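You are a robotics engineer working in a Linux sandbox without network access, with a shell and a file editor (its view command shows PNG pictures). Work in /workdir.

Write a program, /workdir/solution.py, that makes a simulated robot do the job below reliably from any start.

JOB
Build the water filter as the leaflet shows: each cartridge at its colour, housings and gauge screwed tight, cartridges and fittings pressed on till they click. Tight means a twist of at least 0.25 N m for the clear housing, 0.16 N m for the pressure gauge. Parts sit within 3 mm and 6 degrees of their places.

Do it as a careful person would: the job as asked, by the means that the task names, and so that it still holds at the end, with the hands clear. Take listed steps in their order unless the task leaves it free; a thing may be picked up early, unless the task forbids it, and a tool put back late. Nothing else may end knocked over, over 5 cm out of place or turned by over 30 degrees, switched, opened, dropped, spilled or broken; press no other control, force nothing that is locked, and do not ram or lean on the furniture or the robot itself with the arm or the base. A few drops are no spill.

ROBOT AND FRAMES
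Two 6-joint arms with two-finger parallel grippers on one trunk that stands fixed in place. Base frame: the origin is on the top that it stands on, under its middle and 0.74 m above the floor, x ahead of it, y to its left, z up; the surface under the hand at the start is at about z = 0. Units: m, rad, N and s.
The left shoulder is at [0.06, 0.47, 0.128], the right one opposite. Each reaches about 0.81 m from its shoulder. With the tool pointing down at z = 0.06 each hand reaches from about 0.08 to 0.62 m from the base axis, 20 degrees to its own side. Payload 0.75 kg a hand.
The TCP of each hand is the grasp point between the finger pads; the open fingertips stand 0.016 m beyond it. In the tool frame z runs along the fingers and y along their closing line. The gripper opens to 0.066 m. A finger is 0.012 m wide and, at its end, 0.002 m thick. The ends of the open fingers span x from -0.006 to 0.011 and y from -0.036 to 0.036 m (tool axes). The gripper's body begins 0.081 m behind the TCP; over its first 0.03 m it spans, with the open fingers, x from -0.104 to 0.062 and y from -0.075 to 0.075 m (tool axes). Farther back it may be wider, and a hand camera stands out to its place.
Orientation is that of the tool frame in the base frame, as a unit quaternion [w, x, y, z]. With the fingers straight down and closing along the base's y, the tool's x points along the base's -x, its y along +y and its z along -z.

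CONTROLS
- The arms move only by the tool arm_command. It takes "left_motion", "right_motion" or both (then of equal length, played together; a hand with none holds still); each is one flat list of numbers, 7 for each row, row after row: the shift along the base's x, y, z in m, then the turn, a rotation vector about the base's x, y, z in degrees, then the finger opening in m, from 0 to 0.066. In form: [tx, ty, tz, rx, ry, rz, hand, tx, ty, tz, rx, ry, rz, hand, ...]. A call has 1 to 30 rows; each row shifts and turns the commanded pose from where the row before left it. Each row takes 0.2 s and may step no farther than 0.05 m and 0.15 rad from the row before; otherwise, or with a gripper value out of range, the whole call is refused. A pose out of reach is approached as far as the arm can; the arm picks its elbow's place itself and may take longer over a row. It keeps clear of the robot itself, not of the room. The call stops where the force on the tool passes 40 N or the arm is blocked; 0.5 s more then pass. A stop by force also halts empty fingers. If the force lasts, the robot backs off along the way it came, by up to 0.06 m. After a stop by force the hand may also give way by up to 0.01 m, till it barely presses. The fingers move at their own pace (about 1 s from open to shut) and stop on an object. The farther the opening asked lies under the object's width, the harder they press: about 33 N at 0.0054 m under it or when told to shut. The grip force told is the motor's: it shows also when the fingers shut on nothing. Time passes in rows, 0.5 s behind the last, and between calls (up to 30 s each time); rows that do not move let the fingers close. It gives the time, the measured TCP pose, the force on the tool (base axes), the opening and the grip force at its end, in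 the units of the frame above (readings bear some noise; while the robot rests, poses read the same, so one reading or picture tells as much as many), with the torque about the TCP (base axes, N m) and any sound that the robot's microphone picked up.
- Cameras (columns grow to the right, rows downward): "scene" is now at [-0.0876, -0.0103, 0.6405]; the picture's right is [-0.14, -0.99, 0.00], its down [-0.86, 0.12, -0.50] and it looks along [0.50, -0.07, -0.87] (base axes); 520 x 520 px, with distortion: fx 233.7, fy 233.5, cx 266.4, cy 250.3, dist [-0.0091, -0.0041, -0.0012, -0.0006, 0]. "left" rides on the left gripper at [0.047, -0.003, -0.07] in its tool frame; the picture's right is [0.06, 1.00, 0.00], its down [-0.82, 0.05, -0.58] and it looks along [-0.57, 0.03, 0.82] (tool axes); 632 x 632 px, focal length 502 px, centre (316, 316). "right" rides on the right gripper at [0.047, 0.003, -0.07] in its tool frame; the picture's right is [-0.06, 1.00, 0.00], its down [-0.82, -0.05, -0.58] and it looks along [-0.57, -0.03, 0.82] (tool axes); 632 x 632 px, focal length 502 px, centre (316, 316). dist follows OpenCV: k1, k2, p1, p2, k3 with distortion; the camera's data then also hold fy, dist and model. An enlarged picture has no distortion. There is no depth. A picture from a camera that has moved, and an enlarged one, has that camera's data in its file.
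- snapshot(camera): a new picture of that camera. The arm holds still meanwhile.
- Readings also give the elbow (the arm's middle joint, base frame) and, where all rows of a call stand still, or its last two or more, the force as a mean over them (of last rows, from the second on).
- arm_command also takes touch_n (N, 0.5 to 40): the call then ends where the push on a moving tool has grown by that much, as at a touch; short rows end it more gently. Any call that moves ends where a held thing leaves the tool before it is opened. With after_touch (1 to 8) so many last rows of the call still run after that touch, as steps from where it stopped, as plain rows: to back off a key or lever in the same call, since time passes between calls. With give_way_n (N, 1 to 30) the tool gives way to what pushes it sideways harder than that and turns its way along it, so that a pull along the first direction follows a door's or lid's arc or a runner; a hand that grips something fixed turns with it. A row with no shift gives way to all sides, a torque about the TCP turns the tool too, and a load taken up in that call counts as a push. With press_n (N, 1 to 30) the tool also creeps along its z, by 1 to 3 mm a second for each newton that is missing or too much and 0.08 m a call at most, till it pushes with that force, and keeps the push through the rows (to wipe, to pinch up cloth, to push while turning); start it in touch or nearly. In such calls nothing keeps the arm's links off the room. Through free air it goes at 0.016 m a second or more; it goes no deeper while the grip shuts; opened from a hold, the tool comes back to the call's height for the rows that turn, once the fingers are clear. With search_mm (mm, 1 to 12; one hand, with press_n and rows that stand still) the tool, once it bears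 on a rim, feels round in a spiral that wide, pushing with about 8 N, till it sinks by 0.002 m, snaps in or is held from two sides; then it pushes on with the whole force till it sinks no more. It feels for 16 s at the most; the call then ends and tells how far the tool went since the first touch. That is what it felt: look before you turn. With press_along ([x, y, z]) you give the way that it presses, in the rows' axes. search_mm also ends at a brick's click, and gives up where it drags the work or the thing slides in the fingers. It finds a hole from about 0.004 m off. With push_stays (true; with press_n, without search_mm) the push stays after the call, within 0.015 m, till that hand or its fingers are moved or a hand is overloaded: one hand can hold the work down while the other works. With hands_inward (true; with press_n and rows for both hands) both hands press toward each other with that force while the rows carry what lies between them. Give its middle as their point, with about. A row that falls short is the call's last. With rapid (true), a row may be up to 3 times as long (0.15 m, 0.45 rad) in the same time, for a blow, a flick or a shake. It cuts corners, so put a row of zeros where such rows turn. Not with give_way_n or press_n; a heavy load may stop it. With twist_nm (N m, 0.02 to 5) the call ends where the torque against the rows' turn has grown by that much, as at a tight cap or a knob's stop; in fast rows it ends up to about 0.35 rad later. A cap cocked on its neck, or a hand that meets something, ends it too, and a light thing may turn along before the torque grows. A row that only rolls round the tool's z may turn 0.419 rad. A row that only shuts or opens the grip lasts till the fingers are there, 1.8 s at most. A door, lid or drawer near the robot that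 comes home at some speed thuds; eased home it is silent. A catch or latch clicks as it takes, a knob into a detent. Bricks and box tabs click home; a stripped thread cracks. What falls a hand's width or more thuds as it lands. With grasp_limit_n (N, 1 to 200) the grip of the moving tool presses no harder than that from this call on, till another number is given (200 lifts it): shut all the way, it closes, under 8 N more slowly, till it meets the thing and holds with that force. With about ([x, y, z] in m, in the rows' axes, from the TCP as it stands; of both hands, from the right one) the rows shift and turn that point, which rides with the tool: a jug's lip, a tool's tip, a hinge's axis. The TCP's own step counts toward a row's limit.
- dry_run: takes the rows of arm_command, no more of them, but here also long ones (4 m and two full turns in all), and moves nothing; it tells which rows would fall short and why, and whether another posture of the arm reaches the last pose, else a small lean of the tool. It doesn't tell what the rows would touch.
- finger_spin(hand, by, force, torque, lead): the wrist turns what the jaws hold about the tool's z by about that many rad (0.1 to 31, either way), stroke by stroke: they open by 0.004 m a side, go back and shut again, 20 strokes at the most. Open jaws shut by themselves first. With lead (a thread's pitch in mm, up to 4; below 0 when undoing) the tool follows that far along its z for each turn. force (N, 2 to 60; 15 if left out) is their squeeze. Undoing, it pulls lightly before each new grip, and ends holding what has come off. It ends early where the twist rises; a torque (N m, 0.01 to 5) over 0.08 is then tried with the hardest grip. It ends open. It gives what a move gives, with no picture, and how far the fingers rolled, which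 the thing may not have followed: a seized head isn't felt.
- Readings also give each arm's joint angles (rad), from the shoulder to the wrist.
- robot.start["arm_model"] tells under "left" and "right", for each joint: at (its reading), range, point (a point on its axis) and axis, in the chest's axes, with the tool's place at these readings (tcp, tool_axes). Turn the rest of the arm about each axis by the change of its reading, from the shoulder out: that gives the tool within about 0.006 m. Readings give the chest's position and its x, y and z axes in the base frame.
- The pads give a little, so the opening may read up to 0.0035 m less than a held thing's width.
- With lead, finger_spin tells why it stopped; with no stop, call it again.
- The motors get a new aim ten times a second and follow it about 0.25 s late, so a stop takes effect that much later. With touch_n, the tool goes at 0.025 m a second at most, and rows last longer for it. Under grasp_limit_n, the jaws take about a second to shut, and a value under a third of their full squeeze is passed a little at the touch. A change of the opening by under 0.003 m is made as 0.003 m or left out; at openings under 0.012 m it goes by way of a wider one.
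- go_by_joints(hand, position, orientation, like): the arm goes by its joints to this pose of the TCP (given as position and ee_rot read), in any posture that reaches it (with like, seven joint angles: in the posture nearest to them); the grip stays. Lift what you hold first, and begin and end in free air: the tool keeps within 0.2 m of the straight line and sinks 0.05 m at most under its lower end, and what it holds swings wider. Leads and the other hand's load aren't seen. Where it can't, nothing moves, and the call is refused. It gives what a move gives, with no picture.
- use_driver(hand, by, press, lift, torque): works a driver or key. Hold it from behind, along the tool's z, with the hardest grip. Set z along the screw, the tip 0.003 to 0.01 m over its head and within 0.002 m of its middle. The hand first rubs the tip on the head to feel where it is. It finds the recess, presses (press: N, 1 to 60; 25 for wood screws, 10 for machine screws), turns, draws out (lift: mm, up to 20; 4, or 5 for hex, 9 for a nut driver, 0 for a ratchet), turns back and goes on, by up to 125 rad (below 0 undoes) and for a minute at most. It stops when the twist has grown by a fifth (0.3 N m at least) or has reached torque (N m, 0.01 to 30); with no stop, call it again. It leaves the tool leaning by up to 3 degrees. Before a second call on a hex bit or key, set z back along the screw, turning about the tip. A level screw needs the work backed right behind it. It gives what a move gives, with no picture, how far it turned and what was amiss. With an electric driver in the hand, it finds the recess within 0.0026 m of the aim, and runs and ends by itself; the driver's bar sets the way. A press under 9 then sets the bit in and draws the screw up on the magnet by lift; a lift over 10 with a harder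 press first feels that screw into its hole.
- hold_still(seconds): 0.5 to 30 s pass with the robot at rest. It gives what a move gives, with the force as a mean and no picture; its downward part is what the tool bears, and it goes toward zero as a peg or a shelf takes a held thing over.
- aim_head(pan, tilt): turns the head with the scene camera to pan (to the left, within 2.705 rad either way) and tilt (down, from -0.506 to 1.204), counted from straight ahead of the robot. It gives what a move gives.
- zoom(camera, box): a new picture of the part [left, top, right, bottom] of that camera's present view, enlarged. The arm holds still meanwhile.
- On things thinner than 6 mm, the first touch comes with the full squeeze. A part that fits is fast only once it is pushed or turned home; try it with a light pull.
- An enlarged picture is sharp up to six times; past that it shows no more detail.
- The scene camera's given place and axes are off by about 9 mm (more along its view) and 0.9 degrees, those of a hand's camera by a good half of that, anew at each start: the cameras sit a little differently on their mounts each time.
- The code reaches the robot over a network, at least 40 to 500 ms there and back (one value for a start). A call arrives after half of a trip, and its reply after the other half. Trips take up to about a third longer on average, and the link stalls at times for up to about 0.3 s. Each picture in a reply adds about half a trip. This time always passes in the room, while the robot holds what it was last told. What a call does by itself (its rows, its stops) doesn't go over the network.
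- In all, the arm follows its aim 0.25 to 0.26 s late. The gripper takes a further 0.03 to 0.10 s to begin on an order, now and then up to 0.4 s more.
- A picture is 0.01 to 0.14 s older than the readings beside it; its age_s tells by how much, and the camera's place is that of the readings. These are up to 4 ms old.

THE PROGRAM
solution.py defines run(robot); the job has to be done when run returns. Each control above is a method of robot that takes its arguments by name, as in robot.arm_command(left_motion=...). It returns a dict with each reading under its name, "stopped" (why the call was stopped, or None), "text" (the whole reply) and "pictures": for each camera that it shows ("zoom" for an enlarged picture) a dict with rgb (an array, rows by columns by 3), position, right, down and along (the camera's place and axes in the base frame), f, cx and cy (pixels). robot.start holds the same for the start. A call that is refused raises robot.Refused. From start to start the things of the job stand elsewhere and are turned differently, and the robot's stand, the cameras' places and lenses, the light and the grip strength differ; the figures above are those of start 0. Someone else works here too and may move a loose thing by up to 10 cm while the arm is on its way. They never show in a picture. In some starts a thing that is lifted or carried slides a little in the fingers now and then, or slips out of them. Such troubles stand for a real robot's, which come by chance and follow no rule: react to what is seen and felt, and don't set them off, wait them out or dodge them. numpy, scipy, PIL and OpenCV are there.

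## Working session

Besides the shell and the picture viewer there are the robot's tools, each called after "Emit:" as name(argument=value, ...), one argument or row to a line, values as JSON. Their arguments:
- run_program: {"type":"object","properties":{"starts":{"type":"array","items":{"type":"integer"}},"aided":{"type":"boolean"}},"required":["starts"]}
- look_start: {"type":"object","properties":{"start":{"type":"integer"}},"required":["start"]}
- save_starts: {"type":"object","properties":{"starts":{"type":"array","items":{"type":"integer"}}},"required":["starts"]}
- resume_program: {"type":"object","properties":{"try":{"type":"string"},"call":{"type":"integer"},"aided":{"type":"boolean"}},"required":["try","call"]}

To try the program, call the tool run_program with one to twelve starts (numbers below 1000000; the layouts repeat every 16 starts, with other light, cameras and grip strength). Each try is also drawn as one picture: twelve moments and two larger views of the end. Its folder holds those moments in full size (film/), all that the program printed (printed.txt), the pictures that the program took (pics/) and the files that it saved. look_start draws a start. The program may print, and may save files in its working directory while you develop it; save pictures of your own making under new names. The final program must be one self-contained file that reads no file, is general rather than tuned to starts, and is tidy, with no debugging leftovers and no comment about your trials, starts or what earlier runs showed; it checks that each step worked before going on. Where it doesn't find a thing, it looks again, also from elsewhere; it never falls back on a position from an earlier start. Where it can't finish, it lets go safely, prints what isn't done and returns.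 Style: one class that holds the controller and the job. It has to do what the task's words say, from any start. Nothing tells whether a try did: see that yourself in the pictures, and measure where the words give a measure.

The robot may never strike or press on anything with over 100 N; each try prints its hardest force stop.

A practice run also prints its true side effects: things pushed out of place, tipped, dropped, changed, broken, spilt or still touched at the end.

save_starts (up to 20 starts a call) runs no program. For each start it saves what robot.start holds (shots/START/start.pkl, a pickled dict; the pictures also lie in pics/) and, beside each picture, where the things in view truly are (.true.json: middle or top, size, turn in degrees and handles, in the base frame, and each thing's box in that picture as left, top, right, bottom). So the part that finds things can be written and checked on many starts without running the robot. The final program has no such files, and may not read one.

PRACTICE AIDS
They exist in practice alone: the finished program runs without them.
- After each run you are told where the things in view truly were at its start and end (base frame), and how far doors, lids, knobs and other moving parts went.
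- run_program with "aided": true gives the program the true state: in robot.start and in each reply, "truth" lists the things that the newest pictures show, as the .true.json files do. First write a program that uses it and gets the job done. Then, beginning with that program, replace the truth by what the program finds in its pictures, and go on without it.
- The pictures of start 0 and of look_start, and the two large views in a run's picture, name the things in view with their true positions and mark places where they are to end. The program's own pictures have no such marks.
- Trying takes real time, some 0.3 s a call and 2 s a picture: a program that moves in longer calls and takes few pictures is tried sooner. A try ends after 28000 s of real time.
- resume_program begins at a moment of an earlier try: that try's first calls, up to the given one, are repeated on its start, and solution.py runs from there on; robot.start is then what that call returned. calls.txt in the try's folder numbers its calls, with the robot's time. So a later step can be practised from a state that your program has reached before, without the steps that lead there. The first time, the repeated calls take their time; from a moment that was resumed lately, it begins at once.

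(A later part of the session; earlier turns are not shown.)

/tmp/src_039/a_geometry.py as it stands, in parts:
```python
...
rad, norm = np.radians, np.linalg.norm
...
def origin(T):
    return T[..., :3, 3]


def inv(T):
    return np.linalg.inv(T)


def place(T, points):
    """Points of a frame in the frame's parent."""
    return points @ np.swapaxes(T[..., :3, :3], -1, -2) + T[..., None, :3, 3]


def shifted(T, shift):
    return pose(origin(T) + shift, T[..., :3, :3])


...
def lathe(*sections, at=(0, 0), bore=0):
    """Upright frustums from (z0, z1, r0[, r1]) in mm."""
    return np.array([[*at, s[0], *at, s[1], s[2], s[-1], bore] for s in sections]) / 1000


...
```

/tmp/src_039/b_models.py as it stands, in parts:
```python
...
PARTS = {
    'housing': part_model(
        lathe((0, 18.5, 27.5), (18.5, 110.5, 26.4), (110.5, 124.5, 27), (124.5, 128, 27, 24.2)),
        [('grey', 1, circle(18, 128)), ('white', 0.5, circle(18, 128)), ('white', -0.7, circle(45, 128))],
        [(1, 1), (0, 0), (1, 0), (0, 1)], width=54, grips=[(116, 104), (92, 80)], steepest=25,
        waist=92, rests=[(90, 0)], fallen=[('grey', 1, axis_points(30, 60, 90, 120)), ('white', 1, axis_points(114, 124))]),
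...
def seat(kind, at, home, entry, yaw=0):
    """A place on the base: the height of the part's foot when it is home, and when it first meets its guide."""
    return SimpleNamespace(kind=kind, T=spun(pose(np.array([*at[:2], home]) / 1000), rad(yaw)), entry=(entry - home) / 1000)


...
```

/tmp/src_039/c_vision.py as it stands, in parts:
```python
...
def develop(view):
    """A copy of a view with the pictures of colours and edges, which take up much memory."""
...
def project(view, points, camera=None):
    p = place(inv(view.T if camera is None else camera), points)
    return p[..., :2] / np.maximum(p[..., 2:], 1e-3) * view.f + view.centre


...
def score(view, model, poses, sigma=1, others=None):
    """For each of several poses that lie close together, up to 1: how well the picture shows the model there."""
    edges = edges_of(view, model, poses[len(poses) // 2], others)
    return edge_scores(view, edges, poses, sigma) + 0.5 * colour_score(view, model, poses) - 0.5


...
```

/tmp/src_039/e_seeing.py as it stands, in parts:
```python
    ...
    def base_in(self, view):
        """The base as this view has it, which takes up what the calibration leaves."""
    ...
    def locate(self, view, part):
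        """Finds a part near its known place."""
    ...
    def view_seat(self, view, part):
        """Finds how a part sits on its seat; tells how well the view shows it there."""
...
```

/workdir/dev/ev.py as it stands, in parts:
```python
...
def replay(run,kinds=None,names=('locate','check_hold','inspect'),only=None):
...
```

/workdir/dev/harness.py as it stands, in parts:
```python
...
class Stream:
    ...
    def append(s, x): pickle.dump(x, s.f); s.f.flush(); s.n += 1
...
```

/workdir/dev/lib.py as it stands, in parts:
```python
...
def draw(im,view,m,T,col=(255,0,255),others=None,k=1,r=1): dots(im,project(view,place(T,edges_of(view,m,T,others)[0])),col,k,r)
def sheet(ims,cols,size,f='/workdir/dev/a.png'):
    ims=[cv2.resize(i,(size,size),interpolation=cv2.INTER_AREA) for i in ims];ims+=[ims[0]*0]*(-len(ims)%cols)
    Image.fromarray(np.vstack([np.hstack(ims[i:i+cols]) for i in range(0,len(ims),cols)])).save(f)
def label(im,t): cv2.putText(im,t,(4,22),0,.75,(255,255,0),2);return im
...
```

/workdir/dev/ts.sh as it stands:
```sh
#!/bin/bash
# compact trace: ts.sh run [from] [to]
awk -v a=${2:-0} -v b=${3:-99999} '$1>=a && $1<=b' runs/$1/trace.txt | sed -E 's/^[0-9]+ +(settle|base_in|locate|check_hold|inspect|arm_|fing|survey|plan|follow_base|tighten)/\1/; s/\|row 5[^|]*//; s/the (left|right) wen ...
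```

View /workdir/dev/a.png

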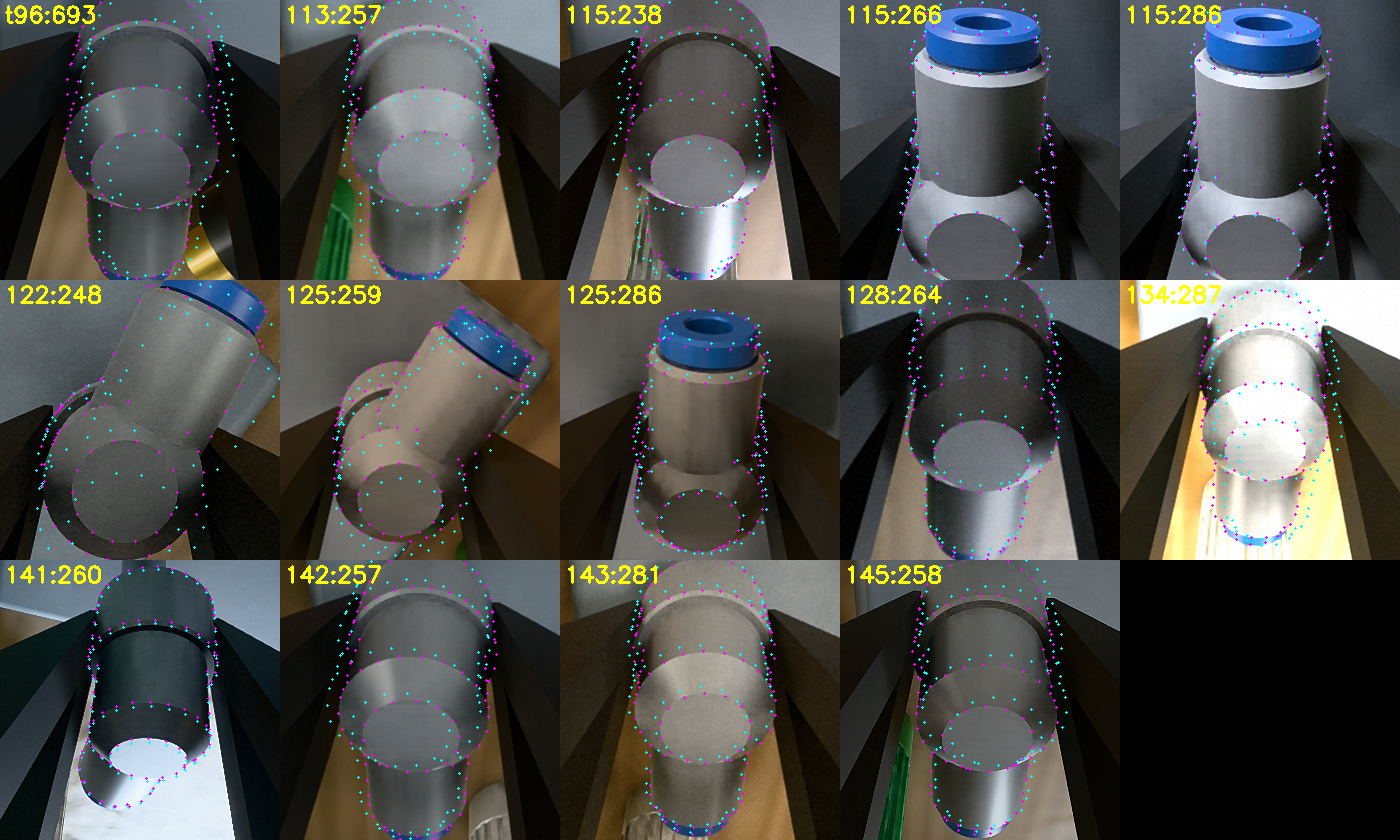

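```bash
cd /workdir; dev/ts.sh 037_start125 | grep "== elbow" | cut -c1-700;  dev/ts.sh 037_start115 | grep -E "== (elbow|spout)" | cut -c1-600; dev/ts.sh 037_start113 | grep -E "== spout" | cut -c1-500;  dev/ts.sh 038_start130 | grep -E "== spout" | cut -c1-500; dev/ts.sh 039_start142 | grep -E "== (elbow|spout|housing)" | cut -c1-600
```

```text
241 == elbow t493 F[-0.1 -0.0 0.0] q0.85 plan left elbow at [0.16 0.12] tilt8 c2.0 loc [-2.3 1.5 0.5] L0/0 dyaw-1.0 q0.65 s[0.1 1.1 0.3] hold [-0.1 -0.4 0.3] L0/1 dyaw-0.6 w0.0227 q0.50 B[0.3 0.1 -0.1] q0.66 s[0.8 0.1 0.0] hold [0.5 -1.0 1.1] L0/1 dyaw-1.5 w0.0223 q0.53 snap B[-0.2 -0.4 0.0] q0.78 inspect rel[0.3 0.0 1.7] [0.1 -0.2 1.6] L0/0 dyaw-0.3 yaw4.7 q0.60 
275 == elbow t558 F[-0.1 -0.0 0.0] q0.87 loc [-0.1 -1.3 0.7] L0/0 dyaw0.1 q0.34 s[0.2 -1.1 1.0] hold [-0.2 -0.8 0.7] L4/0 dyaw0.2 w0.0238 q0.51 B[-0.5 -1.3 -0.4] q0.59 pop hold [-1.1 -0.8 0.7] L4/0 dyaw0.0 w0.0238 q0.51 B[-0.9 -1.6 -0.2] q0.63 snap B[-0.8 -1.1 -0.3] q0.81 inspect rel[0.5 -0.0 1.0] [-0.1 -0.0 0.9] L0/0 dyaw-0.3 yaw-0.3 q0.32 
221 == elbow t454 F[-1.0 0.5 0.0] q0.71 plan left elbow at [0.232 0.423] tilt0 c0.7 loc [0.9 -0.2 0.7] L0/0 dyaw-0.3 q0.63 s[-0.2 -0.4 0.9] hold [-1.6 -1.8 0.6] L1/1 dyaw0.2 w0.0238 q0.52 B[-2.5 -1.3 1.1] q0.83 s[-0.4 0.3 -1.0] hold [-2.1 -1.5 0.5] L1/0 dyaw0.7 w0.0238 q0.50 went[-0.0027, 0.003, -0.0129]|it sank and bears again, or is held from two sides hold [-2.0 -1.6 0.6] L1/1 dyaw0.2 w0.0238 q0.58 snap B[-2.6 -1.3 0.9] q0.85 inspect rel[0.4 0.1 -0.4] [-1.4 0.5 -0.5] L0/0 dyaw5.6 yaw5.4 q0.43 
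254 == elbow t525 F[-1.0 0.4 0.0] q0.65 loc [-0.2 -0.1 1.3] L0/0 dyaw-0.1 q0.41 s[-1.1 0.6 -0.9] hold [-0.2 -0.3 1.1] L0/0 dyaw1.0 w0.0238 q0.29 B[-0.5 -0.6 -0.1] q0.68 B[-0.5 -0.2 -0.2] q0.75 inspect rel[0.7 -0.0 1.8] [0.1 0.7 1.7] L0/0 dyaw-3.7 yaw-3.8 q0.40 
274 == elbow t562 F[-1.0 0.4 0.0] q0.66 loc [-0.0 -0.2 1.5] L0/0 dyaw0.2 q0.44 s[-0.3 0.0 -0.7] hold [-0.1 -0.4 1.0] L0/0 dyaw0.4 w0.0238 q0.30 B[-0.5 -0.6 -0.1] q0.66 B[-0.3 -0.5 -0.2] q0.75 inspect rel[0.5 0.1 1.3] [-0.2 0.4 1.2] L0/0 dyaw-1.5 yaw-1.7 q0.41 
1278 == spout t2726 F[-8.6 21.6 0.0] q0.67 survey missing ['housing'] q-0.11 plan right spout at [ 0.134 -0.199] tilt0 c1.2 loc [4.4 -0.6 0.8] L0/0 dyaw4.5 q0.28 s[1.0 -0.3 -0.5] 1295 SETBACK the spout does not lie in the fingers as it should s[0.1 0.3 0.1] 
1306 == spout t2790 F[-8.6 21.6 0.0] q0.67 survey missing ['housing'] q-0.20 plan right spout at [ 0.303 -0.237] tilt0 c0.9 loc [1.8 -1.6 0.4] L0/0 dyaw4.3 q0.39 s[-0.3 0.4 0.5] hold [-4.4 -3.4 -3.3] L7/0 dyaw-9.3 w0.0078 q0.43 hold [-3.5 -4.3 -3.1] L1/7 dyaw-8.7 w0.0078 q0.44 B[-8.6 21.6 0.0] s[-0.4 0.0 0.1] hold [-4.1 -4.6 -3.6] L1/5 dyaw-7.7 w0.0082 q0.38 went[0.0002, -0.0059, -0.0112]|it sank and bears again, or is held from two sides hold [-8.1 -8.0 -4.3] L8/2 dyaw-18.5 w0.0082 q0.26 snap B[-8.4 21.2 0.1] q0.62 1344 SETBACK the spout is not on its 
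1344 == spout t2887 F[-8.6 21.6 0.0] q0.67 survey missing ['housing'] q-0.04 plan left spout at [0.486 0.159] tilt0 c5.1 relay 1363 SETBACK the spout is not where it was 
1363 == spout t2952 F[-8.5 21.6 0.0] q0.67 survey missing ['housing'] q-0.22 plan right spout at [ 0.327 -0.565] tilt0 c1.5 1422 SETBACK the spout is not where it was 
1422 == spout t3126 F[-8.5 21.6 0.0] q0.67 survey missing ['housing', 'spout'] q-0.16 1490 SETBACK no loose spout is in sight 
773 == spout t1717 F[-1.7 -0.7 0.0] q0.80 plan right spout at [ 0.443 -0.384] tilt0 c1.4 loc [1.5 -2.5 0.7] L0/0 dyaw-3.6 q0.46 s[0.7 0.1 -0.2] hold [-2.8 -0.1 -0.8] L0/0 dyaw-4.4 w0.0079 q0.15 B[-2.6 -1.0 0.2] q0.79 s[0.1 -0.3 -0.1] hold [5.9 1.2 0.6] L1/0 dyaw16.2 w0.0079 q0.20 snap B[-1.5 -0.8 0.3] q0.69 inspect rel[-0.8 -0.1 3.5] [-0.4 0.5 2.6] L0/0 dyaw-0.4 yaw4.8 q0.19 
802 == spout t1788 F[-1.6 -0.7 0.0] q0.80 808 SETBACK the spout is not where it was 
808 == spout t1806 F[-1.6 -0.7 0.0] q0.79 plan right spout at [ 0.334 -0.56 ] tilt0 c0.9 875 SETBACK the spout is not where it was 
875 == spout t1994 F[-1.6 -0.7 0.0] q0.79 survey missing ['spout'] q-0.22 951 SETBACK no loose spout is in sight 
96 == spout t229 F[-0.1 0.0 0.0] q0.74 survey missing ['knob'] q-0.24 plan right spout at [ 0.097 -0.105] tilt8 c2.4 loc [0.4 0.3 0.6] L0/0 dyaw-0.5 q0.64 s[0.2 0.4 0.8] hold [-0.2 1.0 0.4] L1/1 dyaw-0.6 w0.0079 q0.41 B[-0.0 0.1 0.5] q0.77 s[0.1 0.0 0.6] hold [-0.9 0.5 -0.1] L1/0 dyaw0.3 w0.0079 q0.41 B[-0.1 0.1 0.8] q0.83 inspect rel[0.0 -0.6 2.0] [-0.7 0.5 0.2] L0/0 dyaw-0.6 yaw-0.7 q0.61 
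128 == spout t285 F[-0.1 -0.0 0.0] q0.74 loc [-0.7 0.5 0.3] L0/0 dyaw-0.2 q0.60 s[-0.1 0.1 0.8] snap B[-0.0 0.3 0.8] q0.82 inspect rel[-0.0 -0.7 0.5] [-0.4 0.6 -0.3] L0/0 dyaw0.3 yaw0.2 q0.57 survey missing ['knob'] q0.20 loc [2.2 1.6 -0.8] L0/0 q0.86 s[0.0 -0.4 -0.4] 168 DROP gauge [0.14 0.24 0. ] {'centre': [0.116, 0.215, 0.02], 'yaw': 130.0, 'tilt': 90} 168 drop failed knob loc [0.6 -0.1 -1.2] L0/0 q0.74 s[-0.3 0.1 -0.6] 184 DROP wheel [0.14 0.08 0. ] {'centre': [0.112, -0.07, 0.007], 'yaw': 
240 == elbow t493 F[-0.0 0.2 0.0] q0.85 plan left elbow at [0.117 0.303] tilt0 c0.6 loc [-0.2 -0.5 1.2] L0/0 dyaw-0.0 q0.77 s[-0.2 0.5 -0.3] hold [-1.6 2.6 1.0] L1/1 dyaw0.0 w0.0238 q0.54 B[-1.7 3.3 0.6] q0.71 s[-0.0 -0.8 -0.7] hold [-1.6 2.4 0.9] L3/4 dyaw-0.5 w0.0238 q0.53 snap B[-1.8 3.2 0.7] q0.79 inspect rel[-0.0 0.1 0.4] [-0.1 -0.4 0.3] L0/0 dyaw-0.1 yaw0.9 q0.60 
546 == housing t1069 F[-0.1 0.2 0.0] q0.85 plan right housing at [ 0.54 -0.152] tilt16 c1.0 loc [-1.2 -0.7 1.0] L0/0 q0.46 s[-0.6 -0.1 -1.0] hold [-1.1 -0.6 -0.0] L1/0 w0.0538 q0.55 B[-1.0 -0.2 -0.3] q0.88 s[1.0 2.3 5.9] s[-0.6 0.2 1.5] s[-0.0 -0.4 -1.6] B[-0.5 -1.4 0.7] q0.72 inspect rel[-0.0 0.4 8.0] [-0.2 0.3 0.0] L0/0 q0.52 
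588 == housing t1145 F[-0.1 -0.0 0.0] q0.85 loc [0.1 0.1 0.8] L0/0 q0.57 s[-0.0 0.2 4.6] the torque grew by the amount asked tighten True 0.55 B[0.2 0.0 0.6] q0.75 inspect rel[0.0 0.6 2.1] [-0.2 0.8 2.1] L0/0 q0.57 
631 == housing t1253 F[0.3 0.2 0.0] q0.84 plan right housing at [ 0.167 -0.206] tilt0 c0.0 loc [0.8 0.0 1.3] L0/0 q0.61 s[0.1 -0.2 0.4] hold [-0.7 -0.3 0.0] L1/1 w0.0538 q0.63 B[0.1 -0.4 0.2] q0.84 s[0.5 0.6 1.2] s[-1.5 -0.9 1.4] s[0.8 -0.3 1.4] B[0.0 -0.5 0.0] q0.73 inspect rel[-0.5 -0.1 11.4] [-0.3 -0.0 3.4] L0/0 q0.59 
666 == housing t1318 F[0.2 0.1 0.0] q0.83 loc [-0.3 -0.7 2.5] L0/0 q0.59 s[0.9 -0.6 0.2] went[0.0, -0.0001, -0.0004] the torque grew by the amount asked tighten True 0.59 B[0.2 -0.3 0.2] q0.75 inspect rel[-0.0 -0.0 4.4] [-0.3 -0.1 4.4] L0/0 q0.65 
718 == housing t1481 F[0.0 0.1 0.0] q0.83 loc [-0.7 -0.8 4.1] L0/0 q0.65 s[0.1 -0.5 0.8] the torque grew by the amount asked tighten True 0.61 B[0.2 -0.2 0.2] q0.74 inspect rel[0.0 -0.1 4.1] [-0.5 -0.2 4.1] L0/0 q0.66 
741 == housing t1522 F[0.0 0.1 0.0] q0.83 loc [-0.4 -0.7 3.3] L0/0 q0.64 s[-0.1 -1.1 0.5] the torque grew by the amount asked tighten True 0.51 B[0.1 -0.5 0.2] q0.74 inspect rel[-0.0 -0.1 3.0] [-0.6 -0.2 3.0] L0/0 q0.67 
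764 == housing t1563 F[0.2 0.2 0.0] q0.82 plan right housing at [ 0.347 -0.285] tilt0 c3.0 relay[ 0.18 -0.04] L0>0 t0 loc [0.4 -1.0 1.9] L0/0 q0.61 s[-0.4 0.1 -1.0] hold [-0.2 -0.2 0.8] L0/0 w0.0534 q0.68 s[-1.4 -1.3 1.4] 
787 == housing t1611 F[0.2 0.1 0.0] q0.81 plan left housing at [ 0.179 -0.041] tilt0 c0.0 loc [0.1 0.1 1.6] L0/0 q0.57 s[0.7 -0.8 0.1] hold [-0.3 0.2 1.3] L0/0 w0.0538 q0.57 B[0.3 0.0 0.8] q0.90 s[-0.2 -0.4 0.4] s[1.2 -1.3 -2.2] s[0.4 0.0 1.0] B[0.2 0.4 0.3] q0.68 inspect rel[0.0 0.4 10.8] [0.6 0.4 2.8] L0/0 q0.55 
818 == housing t1668 F[0.1 0.3 0.0] q0.81 loc [0.3 1.1 2.7] L0/0 q0.59 s[0.7 0.0 0.8] the torque grew by the amount asked tighten True 0.52 B[0.1 0.9 0.3] q0.73 inspect rel[-0.4 0.6 3.8] [-0.1 0.0 3.8] L0/0 q0.63 
855 == spout t1766 F[-0.3 0.8 0.0] q0.80 plan right spout at [ 0.411 -0.401] tilt0 c1.5 loc [0.3 0.0 0.7] L0/0 dyaw0.0 q0.68 s[0.2 0.3 0.1] hold [-0.7 1.5 1.1] L1/2 dyaw-0.3 w0.0082 q0.47 B[-0.2 1.4 0.3] q0.66 s[-0.4 0.1 0.5] hold [-0.2 -0.0 -0.6] L1/0 dyaw0.3 w0.0082 q0.44 B[-0.3 1.4 0.5] q0.72 inspect rel[0.0 -0.4 2.0] [-1.3 0.2 0.2] L0/0 dyaw-0.4 yaw-0.3 q0.61 
884 == spout t1819 F[-0.3 0.8 0.0] q0.80 loc [-0.9 0.7 -0.1] L0/0 dyaw-0.3 q0.61 s[0.5 0.6 0.2] snap B[-0.1 1.5 0.6] q0.68 inspect rel[0.0 -0.4 0.3] [-1.3 0.3 -0.6] L0/0 dyaw-0.5 yaw-0.4 q0.62 
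```

```bash
cd /workdir/dev; cat > t71.py <<'E'
from ev import *
ims=[]
for run in '039_start142 039_start143 039_start128 039_start145'.split():
  for name,s,b,arm,v,part in replay(run,['housing'],names=('inspect',)):
    if not part.fast: continue
    q=b.view_seat(v,part);rel=(inv(b.base@part.seat.T)@part.T)[2,3];print(run[-3:],s.i,'%.1f'%(1e3*rel),'q%.2f'%q,end='; ')
    if rel<.0016 and len(ims)%3!=2: continue
    home=b.base_in(v)@part.seat.T
    im=cv2.resize(s.pic['rgb'],None,fx=2,fy=2,interpolation=cv2.INTER_CUBIC);draw(im,v,part.model,home,(0,255,0),k=2);draw(im,v,part.model,shifted(home,rel*Z),k=2)
    c=(2*project(v,place(home,.1*Z))[0]).astype(int).clip(380,1264-380)
    ims.append(label(im[c[1]-380:c[1]+380,c[0]-380:c[0]+380].copy(),f'{s.i} {1e3*rel:.1f}'))
sheet(ims[:4],2,700)
E
python t71.py
```

```text
142 631 2.1 q0.57; 142 718 4.4 q0.65; 142 741 4.1 q0.66; 142 764 3.0 q0.67; 142 855 3.8 q0.63; 143 576 0.9 q0.61; 143 652 3.4 q0.55; 143 747 4.7 q0.62; 143 769 3.9 q0.62; 128 702 1.7 q0.63; 128 768 0.3 q0.68; 128 837 1.7 q0.71; 145 579 0.4 q0.60; 145 698 1.6 q0.58; 145 768 3.1 q0.60; 
```

View /workdir/dev/a.png

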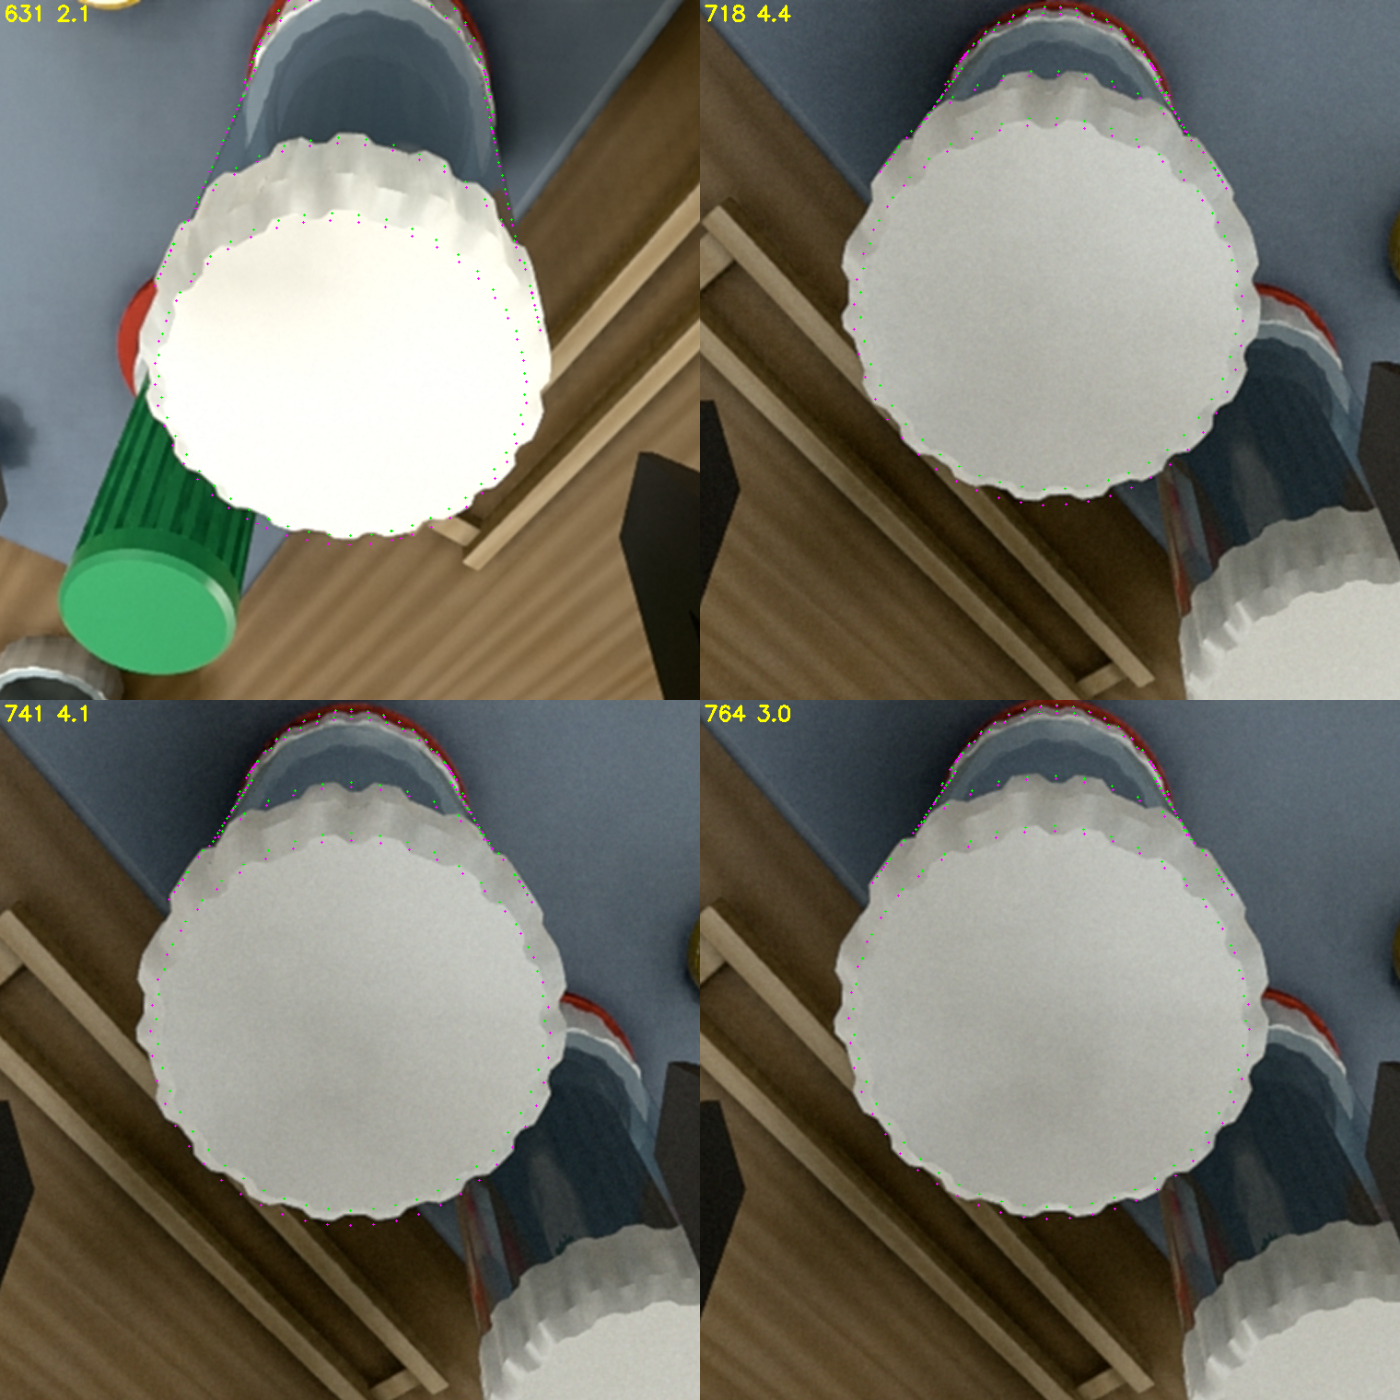

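```bash
cd /workdir/dev; cat > t72.py <<'E'
from ev import *
m=PARTS['housing'];D=[]
for run in '039_start142 039_start143 039_start128 039_start145'.split():
  for name,s,b,arm,v,part in replay(run,['housing'],names=('inspect','locate')):
    t=[t for t in s.truth if 'housing' in t['name']]
    if t: D.append((name,s,b,v.plain,part,part.T,min(t,key=lambda t:norm(origin(part.T)[:2]-t['centre'][:2]))['centre'][2]-.064))
VAR=[(lathe((0, 18.5, 27.5), (18.5, 110.5, 26.4), (110.5, 124.5, r), (124.5, 128, r, t)),rims) for r,t,rims in [(27,24.2,[(1,1),(0,0),(1,0),(0,1)]),(27,24.2,[(1,1),(0,0),(1,1),(0,1)]),(26.5,24.2,[(1,1),(0,0),(1,1),(0,1)]),(26.5,24.2,[(1,1),(0,0),(1,1),(0,0)])]]
for m.shape,m.rims in VAR:
    R={}
    for name,s,b,pl,part,T,z in D:
        v=develop(pl);part.T=T
        if name=='inspect': q=b.view_seat(v,part)
        else: b.locate(v,part);q=score(v,m,part.T[None])[0]
        R.setdefault(name,[]).append((1e3*(part.T[2,3]-z),q))
    print(*[f'{k} n{len(r)} z{np.quantile(np.array(r)[:,0],[0,.25,.5,.75,1]).round(1)} q{np.quantile(np.array(r)[:,1],[0,.5]).round(2)}' for k,r in R.items()])
E
python t72.py
```

```text
locate n33 z[-20.7   0.8   1.3   1.9   4.2] q[0.33 0.6 ] inspect n27 z[-21.4   0.3   1.7   3.2   4.7] q[0.33 0.6 ]
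locate n33 z[-20.8   0.9   1.3   1.8   3.6] q[0.24 0.57] inspect n27 z[-8.7  0.7  1.7  2.5  3.2] q[0.24 0.57]
locate n33 z[-21.4   0.8   1.3   2.    4.9] q[0.3  0.53] inspect n27 z[-1.2  1.4  3.   4.2  4.9] q[0.25 0.54]
locate n33 z[-21.    0.6   1.3   2.4   5. ] q[0.37 0.59] inspect n27 z[-2.2  1.7  3.3  3.7  4.9] q[0.33 0.61]
```

```bash
cd /workdir/dev; sed -i 's/for r,t,rims in \[.*/for r,t,rims in [(27,24.2,[(1,1),(0,0),(1,1),(0,1)]),(27.4,24.6,[(1,1),(0,0),(1,1),(0,1)]),(27.8,24.6,[(1,1),(0,0),(1,1),(0,1)])]]/; s/^        R.setdefault/        if abs(part.T[2,3]-z)>.005: print("  ",name,s.i,round(part.T[2,3],4),round(z,4),round(q,2))\n        R.setdefault/' t72.py; python t72.py; cd ..; dev/ts.sh 039_start143 | grep -E "== housing" | cut -c1-450; dev/ts.sh 039_start145 | grep -E "== housing" | cut -c1-450
```

```text
   inspect 633 0.0443 0.053 0.24
   locate 638 0.0322 0.053 0.24
   locate 641 0.0322 0.053 0.34
   locate 644 0.0328 0.053 0.31
locate n33 z[-20.8   0.9   1.3   1.8   3.6] q[0.24 0.57] inspect n27 z[-8.7  0.7  1.7  2.5  3.2] q[0.24 0.57]
   inspect 633 0.0475 0.053 0.24
   locate 638 0.0311 0.053 0.26
   locate 641 0.0334 0.053 0.28
   locate 644 0.0327 0.053 0.3
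locate n33 z[-21.9   0.6   1.    1.4   3.6] q[0.26 0.57] inspect n27 z[-5.5 -0.4  0.5  1.2  1.8] q[0.24 0.57]
   inspect 633 0.0442 0.053 0.25
   locate 638 0.0317 0.053 0.26
   locate 641 0.0333 0.053 0.24
   locate 644 0.0318 0.053 0.28
locate n33 z[-21.3  -0.3  -0.    0.5   4.2] q[0.24 0.55] inspect n27 z[-8.8 -1.2 -0.8 -0.1  0.2] q[0.25 0.56]
497 == housing t992 F[0.4 -0.1 0.0] q0.83 plan right housing at [ 0.555 -0.205] tilt24 c2.3 loc [-1.0 -0.9 1.0] L0/0 q0.52 s[1.0 -0.5 -0.5] hold [0.3 -0.7 1.0] L0/0 w0.0537 q0.43 B[0.8 -0.5 -0.1] q0.90 s[-0.2 -0.5 1.0] s[-0.1 -0.0 -0.7] s[0.6 -0.6 2.0] B[0.5 -0.5 0.3] q0.75 inspect rel[-0.5 0.4 7.9] [-0.3 0.1 -0.1] L0/0 q0.54 
531 == housing t1056 F[0.3 -0.2 0.0] q0.84 loc [-0.3 0.7 0.8] L0/0 q0.61 s[0.0 -0.1 2.0] the torque grew by the amount asked tighten True 0.52 B[0.1 -0.7 -0.1] q0.75 inspect rel[-0.5 0.6 0.9] [-0.2 0.4 0.9] L0/0 q0.61 
576 == housing t1169 F[0.1 -0.1 0.0] q0.82 plan right housing at [ 0.417 -0.29 ] tilt8 c0.3 loc [-0.3 -0.1 0.6] L0/0 q0.66 s[0.7 -0.7 -0.5] hold [-0.0 -0.3 1.3] L1/1 w0.0540 q0.60 B[0.1 0.3 -0.2] q0.83 s[1.1 0.8 -1.6] s[-0.4 -0.2 0.9] s[-0.6 -0.4 0.3] B[0.4 0.1 0.6] q0.76 inspect rel[-0.6 -0.1 9.8] [-0.6 -0.4 1.8] L0/0 q0.49 
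614 == housing t1234 F[0.1 -0.0 0.0] q0.81 loc [0.4 -0.2 2.8] L0/0 q0.54 s[0.4 -0.8 0.1] the torque grew by the amount asked tighten True 0.61 B[0.4 -0.2 0.7] q0.76 inspect rel[-0.5 -0.4 3.4] [-0.4 -0.4 3.4] L0/0 q0.55 
652 == housing t1329 F[0.0 -0.1 0.0] q0.80 plan right housing at [ 0.255 -0.255] tilt0 c3.3 relay[0.18 0.04] L0>0 t0 loc [0.5 0.3 1.9] L0/0 q0.56 s[0.3 -0.2 0.1] hold [0.1 -0.5 1.1] L1/2 w0.0537 q0.65 s[2.2 2.2 -1.0] 
674 == housing t1374 F[-0.0 -0.1 0.0] q0.79 plan left housing at [0.183 0.043] tilt8 c0.3 loc [-0.5 0.1 1.2] L0/0 q0.57 s[-0.0 -0.6 1.0] hold [-0.1 0.5 1.6] L1/1 w0.0538 q0.67 B[0.1 -0.2 0.6] q0.78 s[-3.2 3.2 -3.0] s[-0.7 0.3 1.6] s[0.3 -0.5 1.2] B[-0.6 0.5 0.6] q0.76 inspect rel[-0.5 0.1 9.5] [0.4 0.1 1.5] L0/0 q0.51 
710 == housing t1439 F[-0.4 0.1 0.0] q0.80 loc [0.3 0.9 2.9] L0/0 q0.62 s[-0.9 1.1 0.7] the torque grew by the amount asked tighten True 0.60 B[-0.5 0.7 0.4] q0.73 inspect rel[-0.4 0.1 4.7] [-0.0 -0.6 4.7] L0/0 q0.62 
747 == housing t1534 F[-0.7 0.5 0.0] q0.79 loc [-0.2 -0.1 4.2] L0/0 q0.63 s[-0.2 0.2 0.9] the torque grew by the amount asked tighten True 0.51 B[-0.7 0.8 0.6] q0.72 inspect rel[-0.3 0.1 3.9] [-0.3 -0.2 3.9] L0/0 q0.62 
507 == housing t885 F[-2.3 1.6 0.0] q0.83 plan right housing at [ 0.232 -0.392] tilt16 c1.0 loc [-1.7 -0.9 1.4] L0/0 q0.48 s[0.2 0.6 -0.9] hold [-0.2 -0.4 -0.1] L0/0 w0.0537 q0.45 B[-2.5 1.9 -0.0] q0.91 s[-0.8 0.3 -1.8] s[0.9 -1.0 2.2] s[-0.9 -0.1 -0.4] B[-2.7 1.7 0.5] q0.74 inspect rel[-0.0 -0.5 8.0] [-0.3 -0.9 0.0] L0/0 q0.48 
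542 == housing t938 F[-2.4 1.7 0.0] q0.84 loc [-1.0 -0.8 0.6] L0/0 q0.58 s[0.9 -0.4 -1.1] the torque grew by the amount asked tighten True 0.56 B[-2.5 1.5 0.4] q0.70 inspect rel[-0.1 -0.5 0.4] [-0.6 -0.7 0.4] L0/0 q0.60 
579 == housing t1030 F[-2.2 1.6 0.0] q0.82 plan right housing at [ 0.24 -0.27] tilt0 c3.0 relay[ 0.18 -0. ] L0>0 t0 loc [-0.5 -0.7 1.0] L0/0 q0.56 s[-0.7 0.2 -0.6] hold [-0.2 -1.2 0.1] L0/0 w0.0539 q0.64 s[0.8 0.2 1.0] 
603 == housing t1073 F[-2.3 1.7 0.0] q0.80 plan left housing at [ 0.181 -0.001] tilt0 c0.0 loc [0.2 -0.6 1.7] L0/0 q0.53 s[0.3 0.1 0.6] hold [-0.5 -0.0 1.6] L1/0 w0.0539 q0.58 B[-2.4 2.0 0.4] q0.91 s[0.4 -0.1 -1.0] s[-0.2 0.6 0.6] s[0.2 -0.1 0.0] B[-2.1 1.7 0.4] q0.74 inspect rel[-1.2 1.1 -7.4] [-3.9 4.9 -21.4] L0/1 q0.33 
633 == housing t1124 F[-2.2 1.6 0.0] q0.82 loc [2.2 -9.0 -20.7] L0/1 q0.32 loc [-0.5 1.7 -20.4] L0/1 q0.29 loc [-0.5 1.3 -20.5] L0/1 q0.35 s[0.1 1.3 -0.4] the torque grew by the amount asked the torque grew by the amount asked the torque grew by the amount asked the torque grew by the amount asked tighten False 0.23 the torque grew by the amount asked tighten True 0.55 B[-2.0 1.3 0.1] q0.74 inspect rel[-0.1 0.5 1.6] [0.3 0.3 1.6] L0/0 q0.58 
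698 == housing t1246 F[-2.0 1.3 0.0] q0.80 plan right housing at [ 0.459 -0.22 ] tilt0 c0.0 loc [0.4 -0.1 0.5] L0/0 q0.57 s[0.3 -0.6 -0.8] hold [-0.5 -0.7 0.8] L0/0 w0.0524 q0.62 B[-2.3 1.4 0.7] q0.88 s[-0.2 -0.1 0.6] s[-0.6 -1.0 2.0] s[-0.0 0.0 -0.3] B[-2.4 0.5 0.5] q0.71 inspect rel[0.0 0.1 8.8] [-0.3 0.6 0.8] L0/0 q0.56 
731 == housing t1298 F[-2.0 1.1 0.0] q0.78 loc [-1.1 -0.2 1.2] L0/0 q0.58 s[0.9 -0.8 -0.7] the torque grew by the amount asked tighten True 0.64 B[-2.6 0.7 0.0] q0.75 inspect rel[-0.5 -0.4 3.1] [-0.2 -0.3 3.1] L0/0 q0.60 
```

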